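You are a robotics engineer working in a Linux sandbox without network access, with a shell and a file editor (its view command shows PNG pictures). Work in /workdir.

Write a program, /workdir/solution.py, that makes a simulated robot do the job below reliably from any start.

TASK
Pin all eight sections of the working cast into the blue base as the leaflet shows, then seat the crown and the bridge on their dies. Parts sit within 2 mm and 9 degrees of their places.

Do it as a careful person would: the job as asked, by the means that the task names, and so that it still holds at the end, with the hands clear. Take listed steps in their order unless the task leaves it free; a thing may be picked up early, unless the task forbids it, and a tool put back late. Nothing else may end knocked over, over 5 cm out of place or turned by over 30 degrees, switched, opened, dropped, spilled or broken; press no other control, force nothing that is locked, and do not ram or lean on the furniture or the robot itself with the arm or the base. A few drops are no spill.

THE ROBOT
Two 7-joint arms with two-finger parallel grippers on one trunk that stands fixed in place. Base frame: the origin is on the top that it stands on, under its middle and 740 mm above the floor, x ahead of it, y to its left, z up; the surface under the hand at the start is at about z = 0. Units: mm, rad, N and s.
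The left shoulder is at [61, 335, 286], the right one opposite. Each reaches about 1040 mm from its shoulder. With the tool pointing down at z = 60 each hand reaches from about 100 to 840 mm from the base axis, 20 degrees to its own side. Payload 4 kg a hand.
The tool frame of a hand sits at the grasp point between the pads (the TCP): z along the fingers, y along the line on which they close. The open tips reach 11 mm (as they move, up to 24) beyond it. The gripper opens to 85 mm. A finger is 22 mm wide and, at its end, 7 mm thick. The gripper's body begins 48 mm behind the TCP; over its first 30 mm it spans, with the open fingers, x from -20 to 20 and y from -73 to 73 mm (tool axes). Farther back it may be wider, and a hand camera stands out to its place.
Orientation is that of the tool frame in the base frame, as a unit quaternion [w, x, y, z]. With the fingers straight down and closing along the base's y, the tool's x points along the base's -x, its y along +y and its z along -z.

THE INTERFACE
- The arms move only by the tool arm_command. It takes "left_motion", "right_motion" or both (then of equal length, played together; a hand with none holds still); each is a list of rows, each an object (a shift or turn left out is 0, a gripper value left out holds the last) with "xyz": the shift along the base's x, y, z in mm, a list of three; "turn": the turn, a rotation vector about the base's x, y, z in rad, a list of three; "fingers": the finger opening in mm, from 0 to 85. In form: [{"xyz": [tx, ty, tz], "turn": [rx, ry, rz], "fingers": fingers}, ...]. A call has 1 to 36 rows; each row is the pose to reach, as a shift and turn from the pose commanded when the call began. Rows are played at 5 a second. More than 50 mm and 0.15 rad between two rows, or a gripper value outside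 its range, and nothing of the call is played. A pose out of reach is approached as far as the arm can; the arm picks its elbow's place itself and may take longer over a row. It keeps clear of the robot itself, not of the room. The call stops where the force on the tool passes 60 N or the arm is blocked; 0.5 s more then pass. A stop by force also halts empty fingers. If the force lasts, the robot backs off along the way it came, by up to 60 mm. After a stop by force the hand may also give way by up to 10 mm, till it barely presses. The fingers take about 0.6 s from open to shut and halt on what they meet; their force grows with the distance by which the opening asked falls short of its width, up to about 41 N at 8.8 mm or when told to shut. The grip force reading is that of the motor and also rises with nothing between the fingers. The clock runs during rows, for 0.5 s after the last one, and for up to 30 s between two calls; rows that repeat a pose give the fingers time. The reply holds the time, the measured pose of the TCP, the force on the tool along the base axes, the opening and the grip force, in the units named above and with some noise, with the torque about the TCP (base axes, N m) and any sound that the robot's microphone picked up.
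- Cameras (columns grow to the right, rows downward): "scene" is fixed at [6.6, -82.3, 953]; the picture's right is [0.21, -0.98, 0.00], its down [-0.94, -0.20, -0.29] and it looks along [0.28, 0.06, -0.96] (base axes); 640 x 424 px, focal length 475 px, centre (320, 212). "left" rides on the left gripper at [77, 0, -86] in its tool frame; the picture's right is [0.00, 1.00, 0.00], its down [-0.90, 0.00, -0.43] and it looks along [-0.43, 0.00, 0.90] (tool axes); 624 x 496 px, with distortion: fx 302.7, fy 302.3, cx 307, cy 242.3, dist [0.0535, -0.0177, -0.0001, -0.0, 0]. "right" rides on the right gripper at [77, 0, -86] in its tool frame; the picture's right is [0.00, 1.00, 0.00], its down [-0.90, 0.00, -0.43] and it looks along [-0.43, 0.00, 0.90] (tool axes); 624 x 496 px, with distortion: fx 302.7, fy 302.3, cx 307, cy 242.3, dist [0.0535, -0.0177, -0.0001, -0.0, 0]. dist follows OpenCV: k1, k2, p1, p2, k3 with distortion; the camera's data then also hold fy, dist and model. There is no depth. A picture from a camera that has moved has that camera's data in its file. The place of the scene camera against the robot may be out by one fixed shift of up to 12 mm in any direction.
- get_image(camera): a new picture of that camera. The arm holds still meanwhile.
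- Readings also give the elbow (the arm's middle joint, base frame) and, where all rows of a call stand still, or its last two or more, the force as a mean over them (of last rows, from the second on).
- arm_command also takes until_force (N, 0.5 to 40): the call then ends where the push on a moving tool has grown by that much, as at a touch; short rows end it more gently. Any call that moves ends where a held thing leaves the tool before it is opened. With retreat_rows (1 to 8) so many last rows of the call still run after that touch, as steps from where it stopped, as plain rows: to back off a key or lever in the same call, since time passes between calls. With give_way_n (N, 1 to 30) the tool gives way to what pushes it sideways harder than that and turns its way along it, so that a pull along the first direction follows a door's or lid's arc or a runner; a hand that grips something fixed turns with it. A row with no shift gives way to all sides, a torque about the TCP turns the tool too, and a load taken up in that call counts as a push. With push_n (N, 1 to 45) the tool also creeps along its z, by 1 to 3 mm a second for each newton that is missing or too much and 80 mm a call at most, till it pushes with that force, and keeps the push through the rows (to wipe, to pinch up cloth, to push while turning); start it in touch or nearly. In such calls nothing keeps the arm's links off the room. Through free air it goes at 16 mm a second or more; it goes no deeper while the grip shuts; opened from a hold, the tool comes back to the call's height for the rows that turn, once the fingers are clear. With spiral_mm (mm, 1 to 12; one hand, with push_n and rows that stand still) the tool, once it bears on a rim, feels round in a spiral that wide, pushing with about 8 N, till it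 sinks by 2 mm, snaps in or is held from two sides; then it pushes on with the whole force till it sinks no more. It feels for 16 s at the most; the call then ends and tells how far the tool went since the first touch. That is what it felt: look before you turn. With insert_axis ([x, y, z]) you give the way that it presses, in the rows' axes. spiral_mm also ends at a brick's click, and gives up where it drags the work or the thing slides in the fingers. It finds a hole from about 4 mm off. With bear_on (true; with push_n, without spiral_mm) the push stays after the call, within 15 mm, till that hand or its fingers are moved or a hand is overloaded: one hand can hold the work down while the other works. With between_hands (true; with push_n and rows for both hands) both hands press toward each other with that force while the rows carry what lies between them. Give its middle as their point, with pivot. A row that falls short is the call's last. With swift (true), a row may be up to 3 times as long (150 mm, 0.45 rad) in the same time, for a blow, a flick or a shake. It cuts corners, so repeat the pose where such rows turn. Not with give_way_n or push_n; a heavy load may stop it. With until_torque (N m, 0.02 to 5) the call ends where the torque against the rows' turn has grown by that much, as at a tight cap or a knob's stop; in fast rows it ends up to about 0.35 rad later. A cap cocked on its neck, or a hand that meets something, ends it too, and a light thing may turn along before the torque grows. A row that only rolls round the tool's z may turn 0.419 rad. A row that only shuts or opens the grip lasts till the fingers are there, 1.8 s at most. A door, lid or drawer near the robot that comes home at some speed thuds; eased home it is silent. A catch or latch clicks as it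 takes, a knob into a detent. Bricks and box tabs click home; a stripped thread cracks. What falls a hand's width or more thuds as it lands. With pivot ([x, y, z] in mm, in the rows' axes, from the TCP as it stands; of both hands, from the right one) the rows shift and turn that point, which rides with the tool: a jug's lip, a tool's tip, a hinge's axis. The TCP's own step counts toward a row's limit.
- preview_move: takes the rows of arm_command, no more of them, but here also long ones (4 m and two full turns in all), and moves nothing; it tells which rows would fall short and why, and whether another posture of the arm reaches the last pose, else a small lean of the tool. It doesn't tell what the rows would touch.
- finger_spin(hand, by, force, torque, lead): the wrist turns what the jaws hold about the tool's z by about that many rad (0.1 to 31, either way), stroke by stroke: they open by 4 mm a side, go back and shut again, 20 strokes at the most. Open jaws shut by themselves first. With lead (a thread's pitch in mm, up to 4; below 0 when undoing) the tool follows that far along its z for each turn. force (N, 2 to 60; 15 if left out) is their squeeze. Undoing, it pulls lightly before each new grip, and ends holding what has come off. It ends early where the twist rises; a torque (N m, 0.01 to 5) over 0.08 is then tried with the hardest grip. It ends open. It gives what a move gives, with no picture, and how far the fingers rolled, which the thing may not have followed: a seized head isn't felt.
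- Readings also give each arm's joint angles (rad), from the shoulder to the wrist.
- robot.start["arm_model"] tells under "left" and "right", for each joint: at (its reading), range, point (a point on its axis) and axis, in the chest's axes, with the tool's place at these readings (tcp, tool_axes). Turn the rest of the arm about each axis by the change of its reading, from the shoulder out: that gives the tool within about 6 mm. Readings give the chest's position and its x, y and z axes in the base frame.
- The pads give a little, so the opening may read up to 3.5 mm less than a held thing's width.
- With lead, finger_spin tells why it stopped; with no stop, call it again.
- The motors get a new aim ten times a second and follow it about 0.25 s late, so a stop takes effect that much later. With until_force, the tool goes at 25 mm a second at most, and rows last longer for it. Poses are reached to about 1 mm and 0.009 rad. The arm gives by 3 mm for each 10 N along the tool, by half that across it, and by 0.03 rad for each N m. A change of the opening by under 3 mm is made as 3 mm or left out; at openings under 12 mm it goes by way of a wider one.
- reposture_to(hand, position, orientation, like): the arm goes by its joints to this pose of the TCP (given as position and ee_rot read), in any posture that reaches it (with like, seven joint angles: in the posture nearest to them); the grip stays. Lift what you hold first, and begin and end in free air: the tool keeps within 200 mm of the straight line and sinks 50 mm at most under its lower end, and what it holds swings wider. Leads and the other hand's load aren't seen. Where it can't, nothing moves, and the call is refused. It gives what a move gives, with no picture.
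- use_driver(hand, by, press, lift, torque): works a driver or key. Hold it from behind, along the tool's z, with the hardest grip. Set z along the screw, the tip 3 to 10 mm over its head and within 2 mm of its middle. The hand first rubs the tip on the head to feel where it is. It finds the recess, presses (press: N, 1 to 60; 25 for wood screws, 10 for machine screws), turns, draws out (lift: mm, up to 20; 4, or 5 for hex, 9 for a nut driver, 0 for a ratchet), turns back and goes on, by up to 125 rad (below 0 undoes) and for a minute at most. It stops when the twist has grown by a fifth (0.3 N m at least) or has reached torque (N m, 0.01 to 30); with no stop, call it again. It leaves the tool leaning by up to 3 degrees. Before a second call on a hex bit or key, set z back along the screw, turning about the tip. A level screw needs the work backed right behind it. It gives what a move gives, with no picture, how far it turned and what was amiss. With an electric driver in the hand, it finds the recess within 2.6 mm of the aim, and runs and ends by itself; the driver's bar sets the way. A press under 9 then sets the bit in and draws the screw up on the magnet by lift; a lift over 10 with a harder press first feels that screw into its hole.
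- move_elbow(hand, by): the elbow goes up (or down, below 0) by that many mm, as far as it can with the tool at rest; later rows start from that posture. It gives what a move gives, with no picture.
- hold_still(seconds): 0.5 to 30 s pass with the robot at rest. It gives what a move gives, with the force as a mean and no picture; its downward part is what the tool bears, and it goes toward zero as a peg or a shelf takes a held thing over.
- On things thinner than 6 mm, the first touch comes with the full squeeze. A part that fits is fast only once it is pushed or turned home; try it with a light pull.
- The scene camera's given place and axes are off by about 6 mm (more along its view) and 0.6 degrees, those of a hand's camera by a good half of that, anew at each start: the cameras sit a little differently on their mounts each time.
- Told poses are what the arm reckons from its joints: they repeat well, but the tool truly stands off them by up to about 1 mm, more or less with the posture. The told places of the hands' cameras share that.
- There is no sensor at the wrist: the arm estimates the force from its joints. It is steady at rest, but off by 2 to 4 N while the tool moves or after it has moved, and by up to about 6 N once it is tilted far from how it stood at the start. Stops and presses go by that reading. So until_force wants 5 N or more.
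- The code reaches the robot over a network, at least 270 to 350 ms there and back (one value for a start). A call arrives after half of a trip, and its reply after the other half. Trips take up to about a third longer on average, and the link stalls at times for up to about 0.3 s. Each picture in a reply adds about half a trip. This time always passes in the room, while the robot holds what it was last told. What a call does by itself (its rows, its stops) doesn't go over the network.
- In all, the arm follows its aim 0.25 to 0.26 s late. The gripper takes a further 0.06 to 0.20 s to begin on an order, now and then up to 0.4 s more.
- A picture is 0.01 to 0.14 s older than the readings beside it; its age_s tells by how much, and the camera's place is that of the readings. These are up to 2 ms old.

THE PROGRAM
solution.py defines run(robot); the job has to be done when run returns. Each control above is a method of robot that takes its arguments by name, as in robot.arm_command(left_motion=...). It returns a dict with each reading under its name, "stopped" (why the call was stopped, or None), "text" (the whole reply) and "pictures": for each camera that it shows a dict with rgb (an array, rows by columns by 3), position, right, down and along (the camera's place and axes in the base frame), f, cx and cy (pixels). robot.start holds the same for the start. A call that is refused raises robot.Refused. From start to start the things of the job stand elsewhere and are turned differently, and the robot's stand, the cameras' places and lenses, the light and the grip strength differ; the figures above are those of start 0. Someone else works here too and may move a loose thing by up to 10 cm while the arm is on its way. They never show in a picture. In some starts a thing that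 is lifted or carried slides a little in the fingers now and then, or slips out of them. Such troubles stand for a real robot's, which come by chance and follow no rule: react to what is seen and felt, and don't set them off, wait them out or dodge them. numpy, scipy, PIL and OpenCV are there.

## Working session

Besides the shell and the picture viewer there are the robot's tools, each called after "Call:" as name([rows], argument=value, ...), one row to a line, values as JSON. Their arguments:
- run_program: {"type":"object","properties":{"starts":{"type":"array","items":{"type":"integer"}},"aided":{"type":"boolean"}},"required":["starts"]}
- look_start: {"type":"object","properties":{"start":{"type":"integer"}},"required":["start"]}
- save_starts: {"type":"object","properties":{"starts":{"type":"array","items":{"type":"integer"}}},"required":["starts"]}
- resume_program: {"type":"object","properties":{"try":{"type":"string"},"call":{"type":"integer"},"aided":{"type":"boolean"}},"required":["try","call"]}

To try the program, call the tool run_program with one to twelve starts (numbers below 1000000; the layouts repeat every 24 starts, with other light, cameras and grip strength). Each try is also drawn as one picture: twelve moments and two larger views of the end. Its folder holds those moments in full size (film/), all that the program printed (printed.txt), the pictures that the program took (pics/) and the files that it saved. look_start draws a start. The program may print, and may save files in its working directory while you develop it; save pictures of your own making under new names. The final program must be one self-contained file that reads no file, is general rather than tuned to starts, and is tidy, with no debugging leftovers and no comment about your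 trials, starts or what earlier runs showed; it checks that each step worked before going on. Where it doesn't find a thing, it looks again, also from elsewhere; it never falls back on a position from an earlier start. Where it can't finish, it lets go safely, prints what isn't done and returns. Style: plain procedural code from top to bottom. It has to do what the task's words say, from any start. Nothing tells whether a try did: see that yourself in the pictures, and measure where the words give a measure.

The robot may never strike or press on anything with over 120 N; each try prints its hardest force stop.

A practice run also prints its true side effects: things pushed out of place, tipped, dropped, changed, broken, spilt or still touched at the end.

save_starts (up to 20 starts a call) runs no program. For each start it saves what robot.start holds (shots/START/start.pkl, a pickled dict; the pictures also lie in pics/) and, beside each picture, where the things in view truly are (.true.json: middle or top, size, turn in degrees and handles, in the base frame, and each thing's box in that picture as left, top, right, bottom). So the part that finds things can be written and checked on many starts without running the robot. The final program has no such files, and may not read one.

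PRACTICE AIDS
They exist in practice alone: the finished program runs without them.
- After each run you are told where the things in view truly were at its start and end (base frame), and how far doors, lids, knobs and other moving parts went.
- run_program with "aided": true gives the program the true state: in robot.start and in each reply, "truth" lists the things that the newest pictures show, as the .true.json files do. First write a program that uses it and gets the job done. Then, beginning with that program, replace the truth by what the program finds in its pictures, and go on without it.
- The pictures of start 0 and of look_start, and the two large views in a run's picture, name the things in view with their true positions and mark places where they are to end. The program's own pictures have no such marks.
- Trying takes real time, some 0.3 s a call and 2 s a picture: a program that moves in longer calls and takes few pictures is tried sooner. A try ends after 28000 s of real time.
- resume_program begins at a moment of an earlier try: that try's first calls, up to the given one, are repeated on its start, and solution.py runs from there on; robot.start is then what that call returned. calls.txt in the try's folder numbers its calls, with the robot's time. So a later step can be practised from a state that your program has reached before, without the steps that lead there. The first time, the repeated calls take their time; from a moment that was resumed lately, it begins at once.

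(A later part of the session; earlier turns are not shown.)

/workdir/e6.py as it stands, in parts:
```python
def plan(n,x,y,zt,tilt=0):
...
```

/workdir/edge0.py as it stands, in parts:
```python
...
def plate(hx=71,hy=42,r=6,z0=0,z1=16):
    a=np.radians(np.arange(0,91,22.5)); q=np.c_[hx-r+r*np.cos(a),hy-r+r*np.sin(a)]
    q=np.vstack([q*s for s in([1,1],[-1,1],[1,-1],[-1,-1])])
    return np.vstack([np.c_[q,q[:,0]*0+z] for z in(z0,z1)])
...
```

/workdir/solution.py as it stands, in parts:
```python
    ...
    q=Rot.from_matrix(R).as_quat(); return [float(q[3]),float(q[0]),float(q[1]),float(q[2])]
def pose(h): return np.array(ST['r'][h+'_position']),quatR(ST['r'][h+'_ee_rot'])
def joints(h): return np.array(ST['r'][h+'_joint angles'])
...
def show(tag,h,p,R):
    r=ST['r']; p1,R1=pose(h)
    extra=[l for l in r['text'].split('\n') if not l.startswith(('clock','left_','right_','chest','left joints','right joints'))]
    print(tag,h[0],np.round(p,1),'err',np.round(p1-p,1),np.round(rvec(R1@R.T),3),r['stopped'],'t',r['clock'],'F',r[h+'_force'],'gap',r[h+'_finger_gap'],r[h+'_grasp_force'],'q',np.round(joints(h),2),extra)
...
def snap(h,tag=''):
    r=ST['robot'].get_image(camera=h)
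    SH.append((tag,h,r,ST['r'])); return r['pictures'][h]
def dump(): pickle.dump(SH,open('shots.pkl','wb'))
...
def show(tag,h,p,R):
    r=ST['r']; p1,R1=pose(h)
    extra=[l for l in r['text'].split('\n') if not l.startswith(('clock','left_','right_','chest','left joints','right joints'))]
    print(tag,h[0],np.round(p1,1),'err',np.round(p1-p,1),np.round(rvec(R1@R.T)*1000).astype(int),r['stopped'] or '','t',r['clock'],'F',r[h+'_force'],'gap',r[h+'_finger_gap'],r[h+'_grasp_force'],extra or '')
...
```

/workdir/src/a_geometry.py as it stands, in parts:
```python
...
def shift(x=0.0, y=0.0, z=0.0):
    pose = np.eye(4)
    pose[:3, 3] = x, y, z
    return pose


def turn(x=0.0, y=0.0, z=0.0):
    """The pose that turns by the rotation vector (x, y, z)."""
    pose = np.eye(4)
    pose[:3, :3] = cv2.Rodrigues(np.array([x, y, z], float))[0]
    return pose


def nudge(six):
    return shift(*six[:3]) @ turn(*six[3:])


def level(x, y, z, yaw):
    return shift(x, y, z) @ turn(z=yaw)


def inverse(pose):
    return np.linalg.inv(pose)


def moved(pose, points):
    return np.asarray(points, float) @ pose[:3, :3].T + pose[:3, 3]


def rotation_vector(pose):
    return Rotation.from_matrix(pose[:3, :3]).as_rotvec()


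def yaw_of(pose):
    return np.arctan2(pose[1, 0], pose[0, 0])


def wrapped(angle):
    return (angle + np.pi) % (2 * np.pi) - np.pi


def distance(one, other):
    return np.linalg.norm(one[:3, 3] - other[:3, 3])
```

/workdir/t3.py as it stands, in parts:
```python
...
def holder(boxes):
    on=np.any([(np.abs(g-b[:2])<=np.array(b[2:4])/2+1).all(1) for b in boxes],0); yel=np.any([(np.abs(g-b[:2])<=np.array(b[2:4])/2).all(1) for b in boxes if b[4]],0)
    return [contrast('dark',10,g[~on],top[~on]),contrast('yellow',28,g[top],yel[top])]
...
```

View /workdir/v/a.png

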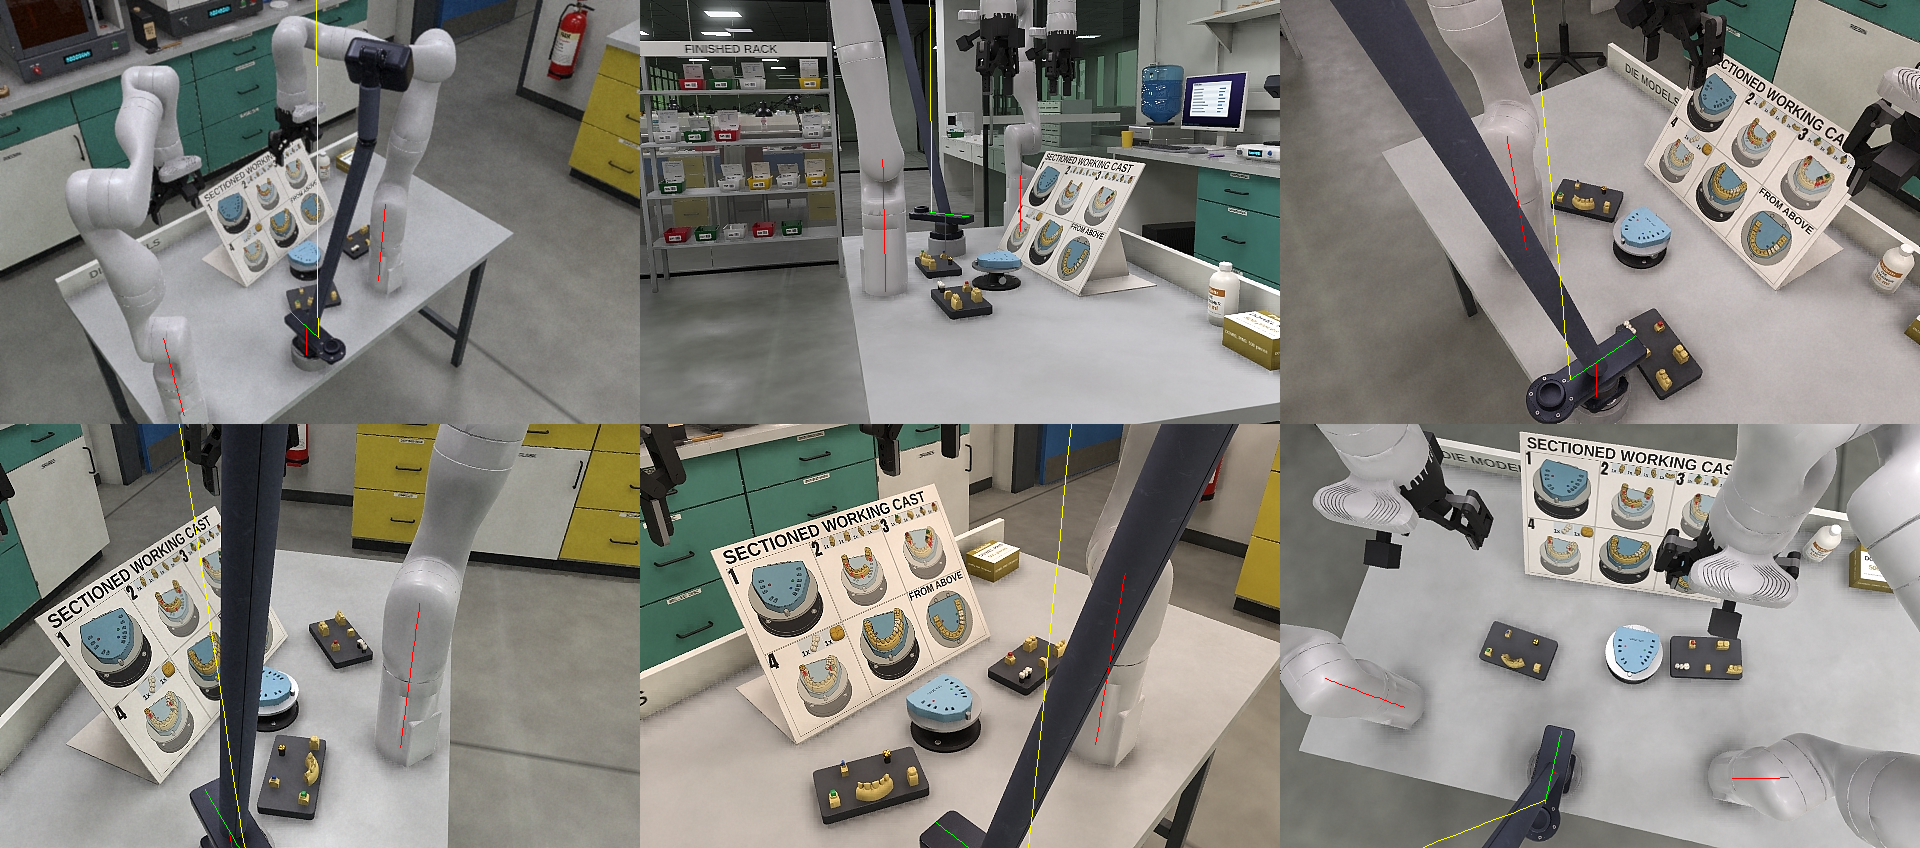

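```bash
cd /workdir && cat > src/b_things.py <<'EOF'

# ---------------------------------------------------------------- the things
# The base's frame lies on its top, midway between the red and the green dot, with
# the front teeth toward -y. A holder's frame lies on the table under its middle.
# A part's frame lies under its block, midway between its pins, with x along the
# arch and the cheek side toward -y.

BASE_TOP = 62.0
HOLDER_TOP = 18.0
BASE_RIM = np.array([(40, 37), (45, 9), (30.5, -31), (9.5, -46),
                     (-9.5, -46), (-30.5, -31), (-45, 9), (-40, 37)], np.float32)
DOTS = np.array([(-19.03, 0, 0), (19.03, 0, 0), (14.37, -13.84, 0)])
# Pin holes along the arch: x, y and the direction of the cheek side in degrees.
HOLES = np.array([(-31.14, 9.68, -176.5), (-30.05, -2.04, -169.8), (-27.56, -11.78, -161.2),
                  (-19.33, -26.52, -140.0), (-13.12, -32.19, -124.4), (19.43, -26.52, -40.0),
                  (24.32, -19.40, -27.7), (27.66, -11.78, -18.8), (30.15, -2.04, -10.2),
                  (31.24, 9.68, -3.5), (31.88, 21.42, -3.1)])
LEAFLET_LEAN = 0.49


def make_part(name, holder, slot, holes, size, width, grip=(0, 0), cap=False, hemmed=False):
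    """One part: its slot in a holder, its seat in the base and how it is gripped.

    A cap sits on dies instead of having pins. A hemmed part goes in between two
    neighbours, which stop the fingers before it is home.
    """
    ends = HOLES[list(holes)]
    outward = np.radians(ends[:, 2])
    pins = ends[:, :2] - 0.15 * np.c_[np.cos(outward), np.sin(outward)] - (0.05, 0)
    chord = pins[-1] - pins[0]
    yaw = np.arctan2(chord[1], chord[0]) if len(holes) > 1 else outward[0] + np.pi / 2
    return SimpleNamespace(name=name, holder=holder, holes=holes, size=size, width=width,
                           grip=grip, cap=cap, hemmed=hemmed,
                           slot=shift(*slot, HOLDER_TOP - 5.5 * cap),
                           seat=level(*pins.mean(0), 0, yaw))


# In the order of the leaflet's steps: large sections, small sections, restorations.
PARTS = [
    make_part('two-molar section', 'right holder', (30, 24), (9, 10), (23, 15, 23), 14.7),
    make_part('single molar section', 'left holder', (52, -24), (0,), (11, 15, 23), 14.7),
    make_part('three-tooth section', 'right holder', (52, -24), (2, 3), (28, 17, 26), 15.7, (0, -1)),
    make_part('incisor section', 'left holder', (0, -24), (4, 5), (49, 24, 26), 18.9, (0, -5.5)),
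    make_part('blue die', 'left holder', (-30, 24), (6,), (9, 15, 21), 14.7, (6.5, 0)),
    make_part('toothless section', 'right holder', (0, -24), (7,), (8, 15, 15), 14.7, (6, 0)),
    make_part('green die', 'left holder', (-52, -24), (8,), (12, 15, 21), 14.7, hemmed=True),
    make_part('red die', 'right holder', (-30, 24), (1,), (12, 15, 21), 14.7, hemmed=True),
    make_part('bridge', 'right holder', (-52, -24), (6, 8), (29, 13, 24.5), 12.0, cap=True),
    make_part('crown', 'left holder', (30, 24), (1,), (11, 11, 23.5), 11.5, cap=True),
]


def box(middle, size):
    corners = np.array([(x, y, z) for x in (-1, 1) for y in (-1, 1) for z in (-1, 1)])
    return middle + corners * np.array(size) / 2


def bounds(part):
    """The corners of a box round the part, without its pins."""
    return box((0, part.grip[1] / 2, part.size[2] / 2), part.size)


def holder_shape():
    """The holder's plate as the corners of a convex body."""
    arc = np.radians(np.arange(0, 91, 22.5))
    rings = []
    for inset, z in (1.0, 0), (0, 1.0), (0, HOLDER_TOP - 1.2), (1.2, HOLDER_TOP):
        corner = (65, 36) + (6 - inset) * np.c_[np.cos(arc), np.sin(arc)]
        for signs in (1, 1), (-1, 1), (1, -1), (-1, -1):
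            rings.append(np.c_[corner * signs, np.full(len(arc), z)])
    return np.vstack(rings)

EOF
cat > src/c_vision.py <<'EOF'

# ---------------------------------------------------------------- pictures

def look(hand):
    """Takes a picture with the hand's camera."""
    return make_view(hand, state.robot.get_image(camera=hand)['pictures'][hand])


def make_view(hand, picture):
    mount = shift(*picture['position'])
    axes = np.array([picture['right'], picture['down'], picture['along']]).T
    mount[:3, :3] = Rotation.from_matrix(axes).as_matrix()
    view = SimpleNamespace(
        hand=hand, rgb=picture['rgb'].astype(np.float32), tool=tool(hand), mount=mount,
        camera=mount @ nudge(state.camera_fix.get(hand, np.zeros(6))), dist=picture['dist'],
        focal=np.array([picture['f'], picture['fy']]), centre=np.array([picture['cx'], picture['cy']]))
    view.shade = shades(view.rgb)
    view.free = np.ones(view.rgb.shape[:2], np.float32)
    for body in finger_shapes(finger_gap(hand)):
        hull = cv2.convexHull(project(view, moved(view.tool, body)).astype(np.int32))
        cv2.fillConvexPoly(view.free, hull, 0)
    view.free = cv2.erode(view.free, np.ones((7, 7) if hand in state.camera_fix else (21, 21)))
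    return view


def finger_shapes(gap):
    """Convex bodies, in the tool's frame, that cover the gripper as its camera sees it."""
    bodies = [box((0, 0, -62), (42, 150, 26))]
    for side in 1, -1:
        tip = box((0, side * (gap / 2 + 3.7), tip_reach(gap) - 19), (22, 7.4, 38))
        link = box((0, side * (gap / 2 + 10), tip_reach(gap) - 24), (15, 10, 34))
        knuckle = box((0, side * (gap / 4 + 32), -45), (38, 52, 40))
        bodies += [tip, np.vstack([link, knuckle])]
    return bodies


def tip_reach(gap):
    """How far the fingertips stand beyond the tool's centre point."""
    return np.sqrt(57.2 ** 2 - (gap / 2 - 5.5) ** 2) - 33.2


def project(view, points, camera=None):
    """The pixels at which points show."""
    seen = moved(inverse(view.camera if camera is None else camera), points)
    flat = seen[..., :2] / np.maximum(seen[..., 2:], 1)
    square = np.minimum((flat ** 2).sum(-1, keepdims=True), 3)
    return flat * (1 + view.dist[0] * square + view.dist[1] * square ** 2) * view.focal + view.centre


def sample(image, pixels):
    pixels = np.asarray(pixels, np.float32)
    flat = pixels.reshape(len(pixels), -1, 2)
    values = cv2.remap(image, flat[..., 0], flat[..., 1], cv2.INTER_LINEAR)
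    return values.reshape(pixels.shape[:-1] + image.shape[2:])


def shades(rgb):
    """Maps from 0 to 1 of the shades that matter, judged against the light grey table."""
    logs = np.log(cv2.GaussianBlur(rgb, (0, 0), 0.7) + 12)
    light = logs.mean(2)
    bright = light > np.percentile(light, 70)
    warm = logs[..., 0] - logs[..., 2]
    warm -= np.median(warm[bright])
    light -= np.median(light[bright])
    spot = cv2.morphologyEx(light, cv2.MORPH_BLACKHAT, np.ones((9, 9)))
    return {'blue': np.clip((-warm - 0.08) / 0.2, 0, 1) * (light > -0.9),
            'yellow': np.clip((warm - 0.2) / 0.4, 0, 1),
            'dark': np.clip((-light - 0.35) / 0.4, 0, 1),
            'spot': np.clip(spot / 0.4, 0, 1)}


# ---------------------------------------------------------------- finding things roughly
# A pattern is a list of layers. A layer names a shade and a height, and holds points
# of the thing's own frame with weights: above zero where the shade should show.

def lattice(half_x, half_y, step=2.0):
    return np.mgrid[-half_x:half_x + 0.1:step, -half_y:half_y + 0.1:step].reshape(2, -1).T


def layer(shade, z, points, inside, weight=1.0):
    return shade, z, points, weight * np.where(inside, 1 / inside.sum(), -1 / (~inside).sum())


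def base_pattern():
    points = lattice(56, 56)
    points = points[np.hypot(*points.T) < 57]
    depth = np.array([cv2.pointPolygonTest(BASE_RIM, tuple(p), True) for p in points])
    top = points[depth > 3]
    marks = np.vstack([HOLES[:, :2], DOTS[:, :2]])
    spots = (np.abs(top[:, None] - marks) <= 2).all(2).any(1)
    return [layer('blue', BASE_TOP - 5, points, depth > 0), layer('spot', BASE_TOP, top, spots, 0.7)]


def holder_pattern(name):
    points = lattice(85, 55)
    top = (np.abs(points) < (71, 42)).all(1)
    covered = yellow = np.zeros(len(points), bool)
    for part in waiting_in(name):
        under = (np.abs(points - part.slot[:2, 3]) <= np.array(part.size[:2]) / 2).all(1)
        covered, yellow = covered | under, yellow | (under & (part.name != 'bridge'))
    pattern = [layer('dark', HOLDER_TOP - 8, points[~covered], top[~covered])]
    if yellow.any():
        pattern.append(layer('yellow', HOLDER_TOP + 10, points[top], yellow[top]))
    return pattern


def waiting_in(holder):
    return [part for part in PARTS if part.holder == holder and part.name not in state.taken]


def leaflet_pattern():
    """Rows across the leaflet's sloping face, with the spans of its coloured pictures."""
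    rows = [('blue', 240, [(-172, -90)]), ('blue', 205, [(-162, -100)]), ('blue', 115, [(-20, 24)]),
            ('blue', 98, [(-20, 18), (92, 170)]), ('blue', 68, [(110, 152)]),
            ('yellow', 72, [(-22, 24), (98, 110), (153, 166)]), ('yellow', 40, [(115, 146)]),
            ('dark', 25, [(-28, 28)])]
    x = np.arange(-200.0, 201, 3)
    return [layer(shade, up * np.cos(LEAFLET_LEAN), np.c_[x, np.full(len(x), up * np.sin(LEAFLET_LEAN))],
                  np.any([(x >= a) & (x <= b) for a, b in spans], 0)) for shade, up, spans in rows]


def match(views, pattern, middle, radius, cell, yaws, avoid=()):
    """Slides and turns a pattern over the table. Gives the best score (1 at most) and pose."""
    pad = int(max(np.hypot(*points.T).max() for _, _, points, _ in pattern) / cell) + 2
    steps = np.arange(-int(radius / cell) - pad, int(radius / cell) + pad + 1) * cell
    grid = np.stack(np.meshgrid(middle[0] + steps, middle[1] + steps, [0], indexing='ij'), -1)[:, :, 0]
    maps = []
    for shade, z, _, _ in pattern:
        total = count = 0
        for view in views:
            pixels = project(view, grid + (0, 0, z))
            free = sample(view.free, pixels)
            total, count = total + free * (sample(view.shade[shade], pixels) - 0.5), count + free
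        maps.append(cv2.GaussianBlur(total / np.maximum(count, 1), (0, 0), 0.8))
    places = grid[pad:-pad, pad:-pad, :2]
    barred = sum(9.0 * (np.linalg.norm(places - pose[:2, 3], axis=2) < 70) for pose in avoid)
    best = -np.inf, None
    for yaw in yaws:
        score = -barred
        for image, (_, _, points, weights) in zip(maps, pattern):
            kernel = np.zeros((2 * pad + 1, 2 * pad + 1), np.float32)
            cells = pad + np.round(points @ turn(z=yaw)[:2, :2].T / cell).astype(int)
            np.add.at(kernel, tuple(cells.T), weights)
            score = score + cv2.matchTemplate(image, kernel, cv2.TM_CCORR)
        at = np.unravel_index(score.argmax(), score.shape)
        if score[at] > best[0]:
            best = score[at], level(*places[at], 0, yaw)
    return 2 * best[0] / sum(np.abs(weights).sum() for *_, weights in pattern), best[1]


def fan(pose, degrees, step=1.5):
    return yaw_of(pose) + np.radians(np.arange(-degrees, degrees + 0.01, step))


def search(views, pattern, doubt=9, avoid=()):
    """Looks for a pattern all over the table; its first guess of the turn may be doubt degrees out."""
    _, rough = match(views, pattern, (250, 0), 620, 5, np.radians(np.arange(0, 360, 6)), avoid)
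    return match(views, pattern, rough[:2, 3], 15, 1.5, fan(rough, doubt))


# ---------------------------------------------------------------- measuring things

def hull_of(pixels):
    """A convex outline: its corners' numbers and pixels, and its sides' normals and lengths."""
    order = cv2.convexHull(pixels.astype(np.float32), returnPoints=False)[:, 0]
    sides = np.roll(pixels[order], -1, 0) - pixels[order]
    lengths = np.linalg.norm(sides, axis=1) + 1e-9
    return order, pixels[order], sides[:, ::-1] * (1, -1) / lengths[:, None], lengths


def beyond(hull, pixels):
    """By how much pixels lie outside a convex outline."""
    _, corners, normals, lengths = hull
    real = lengths > 1e-3
    return (pixels @ normals[real].T - (corners * normals)[real].sum(1)).max(1)


def outline(view, pose, bodies, hiding=(), step=1.5):
    """Points on the visible outline of a thing made of convex bodies, and its normals in the picture."""
    hulls = [hull_of(project(view, moved(pose, body))) for body in bodies]
    covers = [hull_of(project(view, body)) for body in hiding]
    points, normals = [], []
    for body, hull in zip(bodies, hulls):
        order, _, outward, lengths = hull
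        ends = np.cumsum(lengths)
        run = np.arange(step / 2, ends[-1], step)
        side = np.searchsorted(ends, run)
        rest = ((ends[side] - run) / lengths[side])[:, None]
        on = body[order[side]] * rest + body[np.roll(order, -1)[side]] * (1 - rest)
        pixels, outward = project(view, moved(pose, on)), outward[side]
        shown = sample(view.free, pixels) > 0.99
        for other in hulls:
            if other is not hull:
                shown &= (beyond(other, pixels + 0.4 * outward) > 0) & (beyond(other, pixels + 2 * outward) > 0)
        for cover in covers:
            shown &= beyond(cover, pixels) > 2
        points.append(on[shown])
        normals.append(outward[shown])
    return np.vstack(points), np.vstack(normals)


def edges(image, pixels, normals, reach):
    """Where along each normal the image falls off most steeply, and by how much."""
    steps = np.arange(-reach - 1.5, reach + 1.51, 0.25)
    profile = sample(image, pixels[:, None] + normals[:, None] * steps[:, None])
    fall, steps = profile[:, :-6] - profile[:, 6:], steps[3:-3]
    peak = (fall * np.exp(-0.35 * (steps / reach) ** 2)).argmax(1)
    height = fall[np.arange(len(peak)), peak]
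    weight = np.maximum(fall - 0.6 * height[:, None], 0) * (np.abs(steps - steps[peak, None]) <= 1.5)
    return (weight * steps).sum(1) / (weight.sum(1) + 1e-9), height


def fit_outline(view, image, contrast, bodies, pose, doubt, hiding=(), reaches=(6, 3, 2)):
    """Moves a thing till its outline lies on the image's edges.

    doubt tells how far its pose may be out along and about its own axes. Gives the
    new pose and the share of the outline that then lies on an edge.
    """
    change, doubt = np.zeros(6), np.array(doubt, float)
    for reach in reaches:
        points, normals = outline(view, pose @ nudge(change * doubt), bodies, hiding)
        if len(points) < 12:
            return pose, 0.0
        pixels = project(view, moved(pose @ nudge(change * doubt), points))
        offsets, heights = edges(image, pixels, normals, reach)
        found, weights = pixels + normals * offsets[:, None], np.clip(heights / contrast - 1, 0, 1)

        def misses(change):
            return ((project(view, moved(pose @ nudge(change * doubt), points)) - found) * normals).sum(1)

        def residuals(change):
            miss = misses(change)
            return np.r_[weights * miss / np.hypot(1, miss / (0.3 * reach)), change]

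        change = least_squares(residuals, change, max_nfev=12).x
    return pose @ nudge(change * doubt), np.mean((np.abs(misses(change)) < 0.8) & (weights > 0))


def stand_shape():
    """A convex body round the base, its stand and all that is to be pinned on it."""
    around = np.radians(np.arange(0, 360, 20))
    rings = [np.c_[radius * np.cos(around), radius * np.sin(around) - 2, np.full(len(around), z)]
             for radius, z in ((60, -BASE_TOP), (60, -5), (48, 27))]
    return moved(state.place['base'], np.vstack(rings))


def fit_holder(view, name, pose, doubt=(5, 0.06)):
    """The holder's pose from the edge of its dark plate."""
    hiding = [moved(pose @ part.slot, bounds(part)) for part in waiting_in(name)] + [stand_shape()]
    grey = view.rgb.mean(2)
    return fit_outline(view, -grey, 0.07 * np.percentile(grey, 85), [holder_shape()], pose,
                       (doubt[0], doubt[0], 0.15, 1e-4, 1e-4, doubt[1]), hiding)


def base_marks(view, base):
    """The dots and open holes that show whole: their places on the base and their pixels."""
    filled = [hole for part in PARTS if part.name in state.seated for hole in part.holes]
    marks = list(DOTS) + [(x, y, -0.66) for n, (x, y, _) in enumerate(HOLES) if n not in filled]
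    patch = np.stack(np.meshgrid(*[np.arange(-6, 6.1, 0.25)] * 2, [0]), -1)[:, :, 0]
    cool = view.rgb[..., 1:].mean(2)
    places, pixels = [], []
    for mark in marks:
        grid = project(view, moved(base, patch + mark))
        values = sample(cool, grid)
        ink = np.clip((0.7 - values / max(np.percentile(values, 70), 1)) / 0.35, 0, 1)
        labels = cv2.connectedComponents((ink > 0).astype(np.uint8))[1]
        blob = (labels == labels[24, 24]) & (ink > 0)
        ring = (cv2.dilate(blob.astype(np.uint8), np.ones((7, 7))) > 0) & ~blob
        colours = sample(view.rgb, grid)[ring]
        if (8 < blob.sum() / 16 < 30 and sample(view.free, grid)[ring].min() > 0.99
                and np.mean(colours[:, 2] < 0.85 * colours[:, 0]) < 0.03):
            places.append(mark)
            pixels.append(np.average(grid[blob], 0, ink[blob]))
    return np.reshape(places, (-1, 3)), np.reshape(pixels, (-1, 2))


def fit_base(view):
    """The base's pose as this posture of the arm reckons it, and the number of marks seen."""
    base, doubt = state.place['base'], np.array([0.6, 0.6, 0.25, 1e-4, 1e-4, 0.003])
    places, pixels = base_marks(view, base)

    def residuals(change):
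        return np.r_[(project(view, moved(base @ nudge(change * doubt), places)) - pixels).ravel() / 0.2, change]

    return base @ nudge(least_squares(residuals, np.zeros(6), loss='soft_l1').x * doubt), len(places)


def fit_camera(views):
    """Finds how the camera sits on its mount, and the base's pose, from views of the base.

    Gives both and the typical miss in pixels, or None if too few marks showed.
    """
    base, marked = state.place['base'], []
    for view in views:
        _, seen = match([view], base_pattern(), base[:2, 3], 18, 1, fan(base, 3, 1))
        places, pixels = base_marks(view, seen @ shift(z=BASE_TOP))
        if len(places) >= 3:
            marked.append((view, places, pixels))
    if len(marked) < 3:
        return None
    doubt = np.r_[[5] * 3, [0.01] * 3, 10, 10, 0.2, 1e-4, 1e-4, 0.05, ([0.2] * 3 + [0.001] * 3) * len(marked)]

    def misses(change):
        fix, offset, *jitters = (change * doubt).reshape(-1, 6)
        return np.vstack([project(view, moved(base @ nudge(offset), places), view.mount @ nudge(fix + jitter))
                          - pixels for (view, places, pixels), jitter in zip(marked, jitters)]).ravel()

    change = least_squares(lambda c: np.r_[misses(c) / 0.15, c], np.zeros(len(doubt)), loss='soft_l1').x
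    fix, offset = (change * doubt)[:12].reshape(2, 6)
    return fix, base @ nudge(offset), np.median(np.abs(misses(change)))

EOF
cat > src/d_motion.py <<'EOF'

# ---------------------------------------------------------------- the arms

HANDS = 'left', 'right'
SIDE = {'left': 1, 'right': -1}
DOWN = np.diag([-1.0, 1, -1, 1])
HIGH = 380  # above everything on the table

# Balls (x, y, z, radius) that cover the hand behind its fingertips, in the tool's frame.
HAND_BALLS = np.array([(0, 24, -25, 17), (0, -24, -25, 17), (0, 38, -62, 26), (0, -38, -62, 26),
                       (0, 0, -100, 42), (-45, 0, -105, 26), (82, 0, -98, 24), (62, 0, -160, 36),
                       (0, 0, -160, 46), (0, 0, -230, 50), (0, 0, -310, 60)], float)
# Rods (one end, other end, radius) for the robot's camera mast, its bracket and the arms' columns.
RODS = [((0, 0, 40), (-170, 0, 950), 24), ((-70, 0, 107), (35, 0, 107), 15),
        ((60, 330, 0), (60, 330, 300), 58), ((60, -330, 0), (60, -330, 300), 58)]


def tool(hand):
    """The measured pose of a hand."""
    pose = shift(*state.reply[hand + '_position'])
    pose[:3, :3] = Rotation.from_quat(np.roll(state.reply[hand + '_ee_rot'], -1)).as_matrix()
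    return pose


def finger_gap(hand):
    return state.reply[hand + '_finger_gap']


def forward(hand, joints):
    """The tool's pose at these joint angles, with a point on each joint's axis and its direction."""
    model, chain = state.model[hand], shift(*state.chest)
    points, axes = [], []
    for angle, rest, point, axis in zip(joints, model['at'], np.array(model['point']), np.array(model['axis'])):
        points.append(moved(chain, point))
        axes.append(chain[:3, :3] @ axis)
        chain = chain @ shift(*point) @ turn(*axis * (angle - rest)) @ shift(*-point)
    end = shift(*model['tcp'])
    end[:3, :3] = np.transpose(model['tool_axes'])
    return chain @ end, np.array(points), np.array(axes)


def solve_arm(hand, goal):
    """Joint angles that reach a pose with the elbow straight up, or None."""
    upper, fore = 421.0, 314.5
    wrist = moved(goal, (0, 0, -309.5)) - (60, 330 * SIDE[hand], 286)
    span = np.linalg.norm(wrist)
    bend = (span ** 2 - upper ** 2 - fore ** 2) / (2 * upper * fore)
    if abs(bend) > 0.99:
        return None
    elbow = np.arccos(bend)
    shoulder = np.arccos(wrist[2] / span) - np.arctan2(fore * np.sin(elbow), upper + fore * bend)
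    joints = np.array([-SIDE[hand] * np.arctan2(wrist[1], wrist[0]), shoulder, 0, elbow, 0,
                       np.pi - shoulder - elbow, 0])
    pose, _, axes = forward(hand, joints)
    joints[6] = yaw_of(inverse(pose) @ goal) * np.sign(axes[6] @ pose[:3, 2])
    for _ in range(30):
        pose, points, axes = forward(hand, joints)
        miss = np.r_[(goal - pose)[:3, 3] / 300, rotation_vector(goal @ inverse(pose))]
        if np.linalg.norm(miss) < 1e-3:
            return wrapped(joints)
        slopes = np.vstack([np.cross(axes, pose[:3, 3] - points).T / 300, axes.T]) * (1, 1, 0, 1, 1, 1, 1)
        step = slopes.T @ np.linalg.solve(slopes @ slopes.T + 1e-4 * np.eye(6), miss)
        joints = joints + step * min(1, 0.5 / np.abs(step).max())
    return None


def clearance(pose):
    """How far the hand, behind its fingertips, stays from the things and from the robot itself."""
    balls, radii = moved(pose, HAND_BALLS[:, :3]), HAND_BALLS[:, 3]
    gaps = [balls[:, 2] - 44]
    on_leaflet = moved(inverse(state.place['leaflet']), balls)
    gaps.append(np.max([on_leaflet @ (0, -np.cos(LEAFLET_LEAN), np.sin(LEAFLET_LEAN)),
                        np.abs(on_leaflet[:, 0]) - 210, balls[:, 2] - 255], 0) - 15)
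    gaps.append(np.maximum(np.linalg.norm(balls[:, :2] - state.place['base'][:2, 3], axis=1) - 55,
                           balls[:, 2] - BASE_TOP - 22))
    for one, other, radius in RODS:
        rod = np.subtract(other, one)
        nearest = one + np.clip((balls - one) @ rod / (rod @ rod), 0, 1)[:, None] * rod
        gaps.append(np.linalg.norm(balls - nearest, axis=1) - radius)
    return np.min(gaps - radii)


def strain(hand, path):
    """How near a path comes to obstacles and joint limits: 0 is easy, infinity impossible."""
    worst, before = 0.0, None
    limits = np.array(state.model[hand]['range'])
    for pose in path:
        room = clearance(pose)
        joints = solve_arm(hand, pose) if room > 0 else None
        if joints is None or (before is not None and np.abs(joints - before).max() > 2):
            return np.inf
        spare = np.minimum(joints - limits[:, 0], limits[:, 1] - joints)
        if spare.min() < 0.015:
            return np.inf
        tight = [1 - room / 12, 1 - spare[6] / 0.7, 1 - spare.min() / 0.06, 1 - joints[3] / 0.6]
        worst, before = max(worst, np.maximum(tight, 0).sum()), joints
    return worst


def at_height(pose, z):
    return shift(z=z - pose[2, 3]) @ pose


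def between(start, goal, share):
    pose = turn(*share * rotation_vector(goal @ inverse(start))) @ start
    pose[:3, 3] = start[:3, 3] + share * (goal - start)[:3, 3]
    return pose


def heading(pose):
    """The turn of the line on which the fingers close."""
    return np.arctan2(pose[1, 1], pose[0, 1])


def route(hand, start, goal):
    """The easiest way up, across and down from one pose to another: its strain and its poses."""
    best = np.inf, None
    short = wrapped(heading(goal) - heading(start))
    for z in 145, 200, 260:
        for swing in short, short - 2 * np.pi * np.sign(short):
            first = at_height(start, max(z, min(start[2, 3], goal[2, 3])))
            last = at_height(goal, first[2, 3])
            last[:3, :3] = turn(z=-swing)[:3, :3] @ last[:3, :3]
            path = [start]
            for share in np.linspace(0, 1, 3 + int(abs(swing) / 0.8 + distance(first, last) / 120)):
                path.append(between(first, last, share))
                path[-1][:3, :3] = turn(z=share * swing)[:3, :3] @ path[-1][:3, :3]
            cost = strain(hand, path + [goal]) + (z - 145) / 500
            if cost < best[0]:
                best = cost, path[1:] + [goal]
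            if best[0] < 0.3:
                return best
    return best


def as_row(start, pose, gap=None):
    row = {'xyz': (pose - start)[:3, 3].tolist(), 'turn': rotation_vector(pose @ inverse(start)).tolist()}
    return row if gap is None else dict(row, fingers=float(gap))


def send(hand, poses, gap=None, **options):
    """Plays poses as one call. Gives why the call stopped early, or None."""
    rows = [as_row(state.aim[hand], pose, gap) for pose in poses]
    state.reply = state.robot.arm_command(**{hand + '_motion': rows}, **options)
    state.aim[hand] = poses[-1]
    trace_move(hand, poses[-1])
    return state.reply['stopped']


def steps_to(start, goal, step):
    count = max(distance(start, goal) / step, np.linalg.norm(rotation_vector(goal @ inverse(start))) / 0.14)
    return [between(start, goal, share) for share in np.linspace(0, 1, 2 + int(count))[1:]]


def move(hand, path, gap=None, step=40):
    """Moves through free air along a list of poses. Tells whether the hand got there."""
    poses = [state.aim[hand]]
    for pose in path:
        if not np.allclose(pose, poses[-1], atol=0.005):
            poses += steps_to(poses[-1], pose, step)
    poses = poses[1:] + [path[-1]]
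    stopped = None
    while poses and not stopped:
        stopped, poses = send(hand, poses[:21], gap), poses[21:]
    miss = distance(tool(hand), path[-1])
    # Small misses are the joints' play and average out; large ones mean that the aim has changed.
    state.aim[hand] = tool(hand) if stopped or miss > 1.5 else between(path[-1], tool(hand), 0.3)
    askew = np.linalg.norm(rotation_vector(tool(hand) @ inverse(path[-1])))
    return not stopped and miss < 6 and askew < 0.04


def lower(hand, goal, force=7, step=2.0):
    """Goes down to a pose but stops at a touch. Gives the height that is left."""
    poses = steps_to(state.aim[hand], goal, max(step, distance(state.aim[hand], goal) / 34))
    if send(hand, poses, until_force=force):
        state.aim[hand] = at_height(goal, tool(hand)[2, 3])
    return tool(hand)[2, 3] - goal[2, 3]


def fingers(hand, gap):
    send(hand, [state.aim[hand]], gap)


def in_reach(hand, path, gap):
    """Asks the robot whether it can follow a path from where the hand is."""
    rows = [as_row(state.aim[hand], pose, gap) for pose in path]
    text = state.robot.preview_move(**{hand + '_motion': rows})['text']
    trace('preview', text[:200] if 'fall short' in text else 'ok')
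    return 'fall short' not in text


def swing_to(hand, goal):
    """Lifts the hand above everything and takes it by its joints to above a pose."""
    goal = at_height(goal, max(HIGH, goal[2, 3]))
    if tool(hand)[2, 3] < HIGH - 30:
        move(hand, [at_height(state.aim[hand], HIGH)])
    joints = solve_arm(hand, goal)
    if joints is None or tool(hand)[2, 3] < HIGH - 45:
        return False
    try:
        state.reply = state.robot.reposture_to(
            hand=hand, position=goal[:3, 3].tolist(), like=joints.tolist(),
            orientation=np.roll(Rotation.from_matrix(goal[:3, :3]).as_quat(), 1).tolist())
    except state.robot.Refused:
        trace('refused', hand, goal[:3, 3])
        return False
    arrived = not state.reply['stopped'] and distance(tool(hand), goal) < 6
    state.aim[hand] = goal if arrived else tool(hand)
    trace_move(hand, goal)
    return arrived


def park(hand):
    if SIDE[hand] * tool(hand)[1, 3] < 600:
        swing_to(hand, shift(280, 660 * SIDE[hand], HIGH) @ DOWN)


def travel(hand, goal, gap=None):
    """Takes a hand to a pose over the table, with the other one out of the way."""
    park('left' if hand == 'right' else 'right')
    if state.aim[hand][2, 3] < HIGH - 30 or distance(state.aim[hand], at_height(goal, HIGH)) < 100:
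        path = route(hand, state.aim[hand], goal)[1]
        if path and in_reach(hand, path, gap) and move(hand, path, gap):
            return True
    return swing_to(hand, goal) and move(hand, [goal], gap)

EOF
cat > src/e_job.py <<'EOF'

# ---------------------------------------------------------------- the survey

def survey():
    """Finds the base, the leaflet and both holders from high up. Tells whether it did."""
    views = []
    order = HANDS if tool('left')[1, 3] + tool('right')[1, 3] < 0 else HANDS[::-1]
    for x, y in (250, 170), (300, 330), (200, 150):
        for hand in order:
            if swing_to(hand, shift(x, y * SIDE[hand], 420) @ DOWN):
                for lean in 0, 0.35:
                    move(hand, [shift(x, y * SIDE[hand], 420) @ turn(y=lean) @ DOWN], gap=85)
                    views.append(look(hand))
        if not views:
            continue
        found = {'base': search(views, base_pattern(), doubt=180), 'leaflet': search(views, leaflet_pattern())}
        holders = {name: search(views, holder_pattern(name)) for name in ('left holder', 'right holder')}
        surer, other = sorted(holders, key=lambda name: -holders[name][0])
        found[surer] = holders[surer]
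        found[other] = search(views, holder_pattern(other), avoid=[holders[surer][1]])
        trace('survey', {k: (round(float(s), 2), p[:2, 3].round(), round(np.degrees(yaw_of(p)))) for k, (s, p) in found.items()})
        if min(score for score, _ in found.values()) > 0.4:
            state.place = {name: pose for name, (_, pose) in found.items()}
            state.place['base'] = at_height(state.place['base'], BASE_TOP)
            return True
    return False


def calibrate(hand):
    """Views the base from all round to learn how the hand's camera sits. Tells whether it worked."""
    for z in 135, 180, 230:
        poses = [at_height(state.place['base'], z) @ turn(z=yaw) @ DOWN for yaw in np.radians(np.arange(0, 360, 30))]
        poses = sorted((pose for pose in poses if strain(hand, [pose]) < 0.7), key=lambda p: solve_arm(hand, p)[6])
        if len(poses) < 5:
            continue
        poses = [poses[n] for n in np.linspace(0, len(poses) - 1, 4).round().astype(int)]
        views = [look(hand) for pose in [shift(z=110) @ poses[0]] + poses if travel(hand, pose, gap=85)]
        result = fit_camera(views)
        trace('calibration', hand, result and (result[0], result[1][:3, 3], np.degrees(yaw_of(result[1])), result[2]))
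        if result and result[2] < 0.25:
            state.camera_fix[hand], state.place['base'] = result[:2]
            return True
    return False


# ---------------------------------------------------------------- choosing a grip

def grip_pose(part, flipped, tilt):
    """The tool's pose in the part's frame: the fingers close on its cheek and tongue sides."""
    x, y = part.grip
    if tilt:
        # The fingers' lower corners come to lie beside the block, not beyond its end.
        corner = x + 11 * np.cos(tilt) * np.sign(-tilt)
        x += np.clip(corner, 2 - part.size[0] / 2, part.size[0] / 2 - 2) - corner
    z = (17 if part.cap else 2) + 11 * abs(np.sin(tilt)) - 0.5 * bool(tilt)
    return shift(x, y, z) @ turn(y=-tilt, z=0) @ turn(z=np.pi * flipped) @ DOWN @ shift(z=-tip_reach(part.width))


def plans(part):
    """Ways to carry a part from its holder to its seat, easiest first: cost, hand and grip."""
    found = []
    for tilt in sorted(np.radians(np.arange(-32, 33, 8)), key=abs):
        handicap = 3 * abs(tilt)
        if found and handicap > min(cost for cost, _, _ in found) + 0.7:
            break
        for hand in HANDS:
            for flipped in 0, 1:
                grip = grip_pose(part, flipped, tilt)
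                start = state.place[part.holder] @ part.slot @ grip
                goal = state.place['base'] @ part.seat @ grip
                if np.isfinite(strain(hand, [start]) + strain(hand, [goal])):
                    cost = route(hand, start, goal)[0] + handicap + 0.25 * (hand != state.busy)
                    if np.isfinite(cost):
                        found.append((cost, hand, grip))
    return sorted(found, key=lambda plan: plan[0])


# ---------------------------------------------------------------- one part

def sight_holder(hand, name, doubt):
    pose, share = fit_holder(look(hand), name, state.place[name], doubt)
    trace('holder', (inverse(state.place[name]) @ pose)[:3, 3], round(np.degrees(yaw_of(pose) - yaw_of(state.place[name])), 2), round(share, 2))
    if share > 0.5:
        state.place[name] = pose
    return share > 0.5


def pick(part, hand, grip):
    """Takes a part out of its holder. Gives its pose in the tool's frame, or None."""
    def goal(rise=0):
        return shift(z=rise) @ state.place[part.holder] @ part.slot @ grip

    if not travel(hand, goal(100), gap=70) or not sight_holder(hand, part.holder, (8, 0.06)):
        return None
    path = route(hand, goal(), state.place['base'] @ part.seat @ grip)[1]
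    if not path or not in_reach(hand, [goal()] + path, part.width + 9):
        return None
    move(hand, [goal(100)], gap=part.width + 9)
    if not move(hand, [goal(36)]) or not sight_holder(hand, part.holder, (1, 0.003)):
        return None
    if lower(hand, goal(), step=5) > 1.5:
        return None
    held = inverse(grip)
    fingers(hand, part.width + 2)
    fingers(hand, part.width - 3.2)
    held[[0, 2], 3] = (inverse(tool(hand)) @ state.place[part.holder] @ part.slot)[[0, 2], 3]
    look(hand)
    state.taken.add(part.name)
    move(hand, [goal(16)], step=8)
    look(hand)
    return held


def insert(part, hand, held):
    base = state.place['base']
    if not travel(hand, shift(z=32) @ base @ part.seat @ inverse(held)):
        return False
    base, count = fit_base(look(hand))
    trace('base', (inverse(state.place['base']) @ base)[:3, 3], count)
    home = base @ part.seat @ inverse(held)
    for dx, dy in (0, 0), (0.8, 0), (-0.8, 0), (0, 0.8), (0, -0.8):
        goal = base @ part.seat @ shift(dx, dy) @ inverse(held)
        move(hand, [at_height(goal, min(state.aim[hand][2, 3] + 3, home[2, 3] + 29))])
        left = lower(hand, shift(z=-2.5) @ goal, force=8) - 2.5
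        trace('LEFT', part.name, dx, dy, round(left, 1))
        if left < (8 if part.hemmed else 3):
            break
    look(hand)
    if left > 1.5:
        fingers(hand, part.width + 1.5)
    fingers(hand, part.width + 6)
    move(hand, [shift(z=40) @ home], step=15)
    look(hand)
    state.seated.add(part.name)
    return True


def run(robot):
    state.robot, state.reply = robot, robot.start
    state.model, state.chest = robot.start['arm_model'], robot.start['chest position']
    state.aim = {hand: tool(hand) for hand in HANDS}
    state.camera_fix, state.taken, state.seated, state.busy = {}, set(), set(), None
    if not survey():
        print('Not done: the base, the holders and the leaflet were not all found.')
        return
    needed = []
    for part in PARTS:
        ways = plans(part)
        if ways:
            state.busy = ways[0][1]
            needed.append(state.busy)
    for hand in reversed(dict.fromkeys(needed)):
        calibrate(hand)
        state.busy = hand
    for part in PARTS:
        trace('=====', part.name)
        for cost, hand, grip in plans(part)[:4]:
            trace('plan', round(cost, 2), hand, grip[:3, 0], grip[:3, 3])
            state.busy = hand
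            if hand not in state.camera_fix and not calibrate(hand):
                continue
            held = pick(part, hand, grip)
            if held is not None:
                insert(part, hand, held)
                break
    move(state.busy, [shift(z=100) @ state.aim[state.busy]], gap=85)
    look(state.busy)
EOF
cat > src/z_dev.py <<'EOF'

import pickle, traceback, time
np.set_printoptions(precision=2, suppress=True, linewidth=200)
LOG = []; SHOTS = []
def trace(*a):
    LOG.append('%6.1f ' % state.reply['clock'] + ' '.join(str(x) for x in a))
def trace_move(hand, goal):
    r = state.reply; t = tool(hand); why = r['stopped'] or ''
    why = 'TOUCH' if 'as much as was asked' in why else why[:110]
    heard = [l for l in r['text'].split('\n') if 'heard' in l]
    trace('    mv', hand[0], t[:3, 3].round(1), (t - goal)[:3, 3].round(1), 'F', r[hand + '_force'], 'gap', r[hand + '_finger_gap'], r[hand + '_grasp_force'], why, heard or '')
_look = look
def look(hand):
    import sys
    r = state.robot.get_image(camera=hand); v = make_view(hand, r['pictures'][hand])
    SHOTS.append(dict(hand=hand, picture=r['pictures'][hand], reply={k: x for k, x in state.reply.items() if k not in ('pictures', 'truth')}, truth=r.get('truth'), by=sys._getframe(1).f_code.co_name,
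                      part=getattr(sys._getframe(1).f_locals.get('part'), 'name', None), held=sys._getframe(1).f_locals.get('held'),
                      state=pickle.loads(pickle.dumps({k: x for k, x in vars(state).items() if k not in ('robot', 'reply')}))))
    trace('    pic', len(SHOTS) - 1)
    return v
_run = run
def run(robot):
    t = time.process_time()
    try:
        _run(robot)
    finally:
        trace('cpu', round(time.process_time() - t))
        open('log.txt', 'w').write('\n'.join(LOG) + '\n')
        pickle.dump(SHOTS, open('shots.pkl', 'wb'))
EOF
cat > build.py <<'EOF'
import sys,glob
dev='final' not in sys.argv
s=''.join(open(f).read() for f in sorted(glob.glob('/workdir/src/*.py')) if dev or 'z_dev' not in f)
if not dev: s=''.join(l for l in s.splitlines(True) if not l.strip().startswith(('trace(','trace_move(')))
open('/workdir/solution.py','w').write(s)
if dev: open('/workdir/dev.py','w').write(s)
EOF
python build.py && cat > t5.py <<'EOF'
from dev import *
L=pickle.load(open('layouts.pkl','rb'))
def setup(i):
    d=pickle.load(open(f'shots/{i}/start.pkl','rb')); state.reply=d; state.model,state.chest=d['arm_model'],d['chest position']
    lv=lambda p,z=0: level(p[0],p[1],z,np.radians(p[2]))
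    state.place={'base':lv(L[i]['base'],62),'left holder':lv(L[i]['hl']),'right holder':lv(L[i]['hr']),'leaflet':lv(L[i]['leaf'])@shift(0,-97)}
    state.busy=None
if __name__=='__main__':
  for i in range(24):
    setup(i); s=f'{i:2d} '; t=time.time()
    for p in PARTS:
        w=plans(p)
        if not w: s+='   NONE    '; continue
        c,h,g=w[0]; state.busy=h; s+=f'{h[0]}{round(np.degrees(np.arcsin(g[0,2]))):+3d} {c:.1f}|{len(w):<2d} '
    print(s,round(time.time()-t))
EOF
python t5.py
```

```text
 0 l +0 0.6|21 l +0 0.3|18 l +0 0.3|8  r +0 0.6|14 r +0 0.3|16 l +0 0.6|14 r +0 0.6|16 r +0 0.3|20 l +0 0.2|14 l +0 0.0|12  8
 1 l +0 0.6|18 r +0 0.6|8  r +0 0.3|1  r +0 0.3|6  r-16 1.1|8  r+24 1.9|2  r -8 0.9|6  r +0 0.3|9  r +0 0.0|7  r -8 0.6|4   4
 2 l+16 1.4|7  l +0 0.4|8  l+16 1.1|5  l +0 0.3|9  l+16 1.1|7  l +8 0.7|4  l +0 0.3|10 l +8 0.7|5  l +0 0.1|4  l +0 0.5|9   4
 3 l +8 1.0|4  l +0 0.3|18    NONE    l +0 0.3|7  l +0 0.3|10    NONE    l -8 0.7|14 l +0 0.3|7  l+32 1.8|2  l +0 0.0|12  4
 4 r +0 0.6|3  l +0 0.6|13 r +0 1.3|5  l +0 0.6|12 l +0 0.3|9  r +0 0.6|3  l +0 0.6|8  l+16 1.1|3  r -8 0.7|2  l +0 0.2|11  3
 5 l +0 0.9|12 l +0 0.3|9  l+16 1.1|2  l +0 0.3|10 l +0 0.3|8  l +8 0.7|6  l +0 0.3|8  l +0 0.3|8  l +0 0.0|5  l +0 0.0|6   3
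 6 l +0 0.6|9  l +0 0.3|16 l+24 1.9|4  r +0 0.6|13 r +0 0.3|18 l +8 1.0|5  r +0 0.6|13 l +0 0.6|14 l +0 0.0|4  l +0 0.0|12  6
 7 r +0 0.6|11 l +0 0.6|11 r +0 1.1|10 l +0 0.6|8  l +0 0.3|10 r +0 0.6|8  l +0 0.6|11 l +8 0.7|10 r +0 0.2|7  l +0 0.2|8   5
 8 l+16 1.4|5  l +0 0.3|10 l +8 1.0|8  l +0 0.3|9  l +0 0.3|12 l +0 0.7|6  l +0 0.3|9  l +8 0.7|12 l +0 0.0|6  l +0 0.0|10  5
 9 l+16 1.4|4  l +0 0.3|18 l+16 1.8|1  l +0 0.3|11 l +0 0.3|12 l +8 1.0|1  l +0 0.3|12 l +8 0.7|5     NONE    l +0 0.0|8   6
10 r +0 0.6|9  r +0 0.3|15 r +0 0.9|3  l +0 0.6|14 l +0 0.3|14 l+16 1.2|10 l +0 0.3|13 l +8 1.0|6  l +8 0.5|4  l +0 0.0|12  7
11 r +0 0.7|5  l +0 0.9|8  r +0 1.4|2  l +0 0.6|14 l +0 0.3|15 r -8 1.0|3  l +0 0.6|11    NONE    r-16 1.1|3  r +0 0.0|9   6
12 l +0 0.6|15 l +0 0.3|10 l +8 0.8|5  l +0 0.3|11 l +0 0.3|11 l +0 0.4|8  l +0 0.3|11 l-24 2.0|1  l +0 0.0|5  l +0 0.0|6   5
13 r -8 1.0|8  r +0 0.3|14 l+24 1.9|4  l +0 0.3|12 l +0 0.3|12 l+16 1.1|7  l +0 0.3|12 l +8 0.8|5  l +8 0.4|5  l +0 0.0|12  6
14 l +0 0.6|7  l +0 0.3|18 l+16 1.6|5  l +0 0.3|9  l +0 0.3|10 l +0 0.6|5  l +0 0.3|10 l +0 0.3|12 l -8 0.4|8  l +0 0.0|12  5
15 r +0 0.6|9  l +0 0.6|13 r +0 1.0|4  l +0 0.6|12 l +0 0.3|12 l+16 1.1|11 l +0 0.3|11 r +0 0.6|12 l +8 0.7|10 l +0 0.5|14  7
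16 r +0 0.6|13 l+24 1.9|3  l+16 1.1|8  l +8 0.7|8  l+16 1.1|6  r +0 0.6|11 l +0 0.6|11 l +0 0.3|11 l +0 0.1|7  l-16 1.8|7   5
17 l +0 0.6|11 l-24 2.0|3  l+24 1.8|3  l +0 0.3|9  l +0 0.3|16 l +0 1.1|9  r +0 0.6|13 l +0 0.6|16 l +0 0.0|6  l +0 0.0|12  5
18 l +0 0.6|16 r -8 1.0|4  r +0 0.3|14 r-16 1.1|6  l +0 0.6|9  l +0 0.3|16 r-24 2.0|4  r +0 0.3|10 r +0 0.0|10 l +8 0.7|10  5
19 l +0 0.6|10 l +0 0.3|20 l +0 0.3|10 l +0 0.3|18 l +0 0.3|20 l +0 0.3|10 l +0 0.3|20    NONE    l +0 0.0|6  l +0 0.5|20  6
20 l +0 0.6|22 r +0 0.6|8  r +0 0.3|11 r -8 0.7|6  l +0 1.1|13 l +0 0.3|14 r-16 1.4|6  r +0 0.3|14 r +0 0.0|10 r -8 0.6|12  6
21 r +0 1.2|12 r +0 0.3|13 l+16 1.4|7  l-24 2.0|4  l +0 0.3|11 l +8 0.7|4  l +0 0.3|10 r +0 0.6|14 l +0 0.2|8  l +0 0.0|12  6
22 l +0 0.6|22 r -8 1.0|10 r +0 0.3|12 r-16 1.1|3  l +0 0.6|6  l +0 0.3|16 l +0 0.4|2  r +0 0.6|15 r +0 0.0|10 r -8 0.5|8   6
23 r +0 0.6|9  l +0 0.6|13 r +0 0.8|9  l +0 0.6|12 l +0 0.3|7  r +0 0.6|9  l +0 0.6|10 r +0 0.6|10 r +0 0.0|7  l +0 0.2|11  5
```

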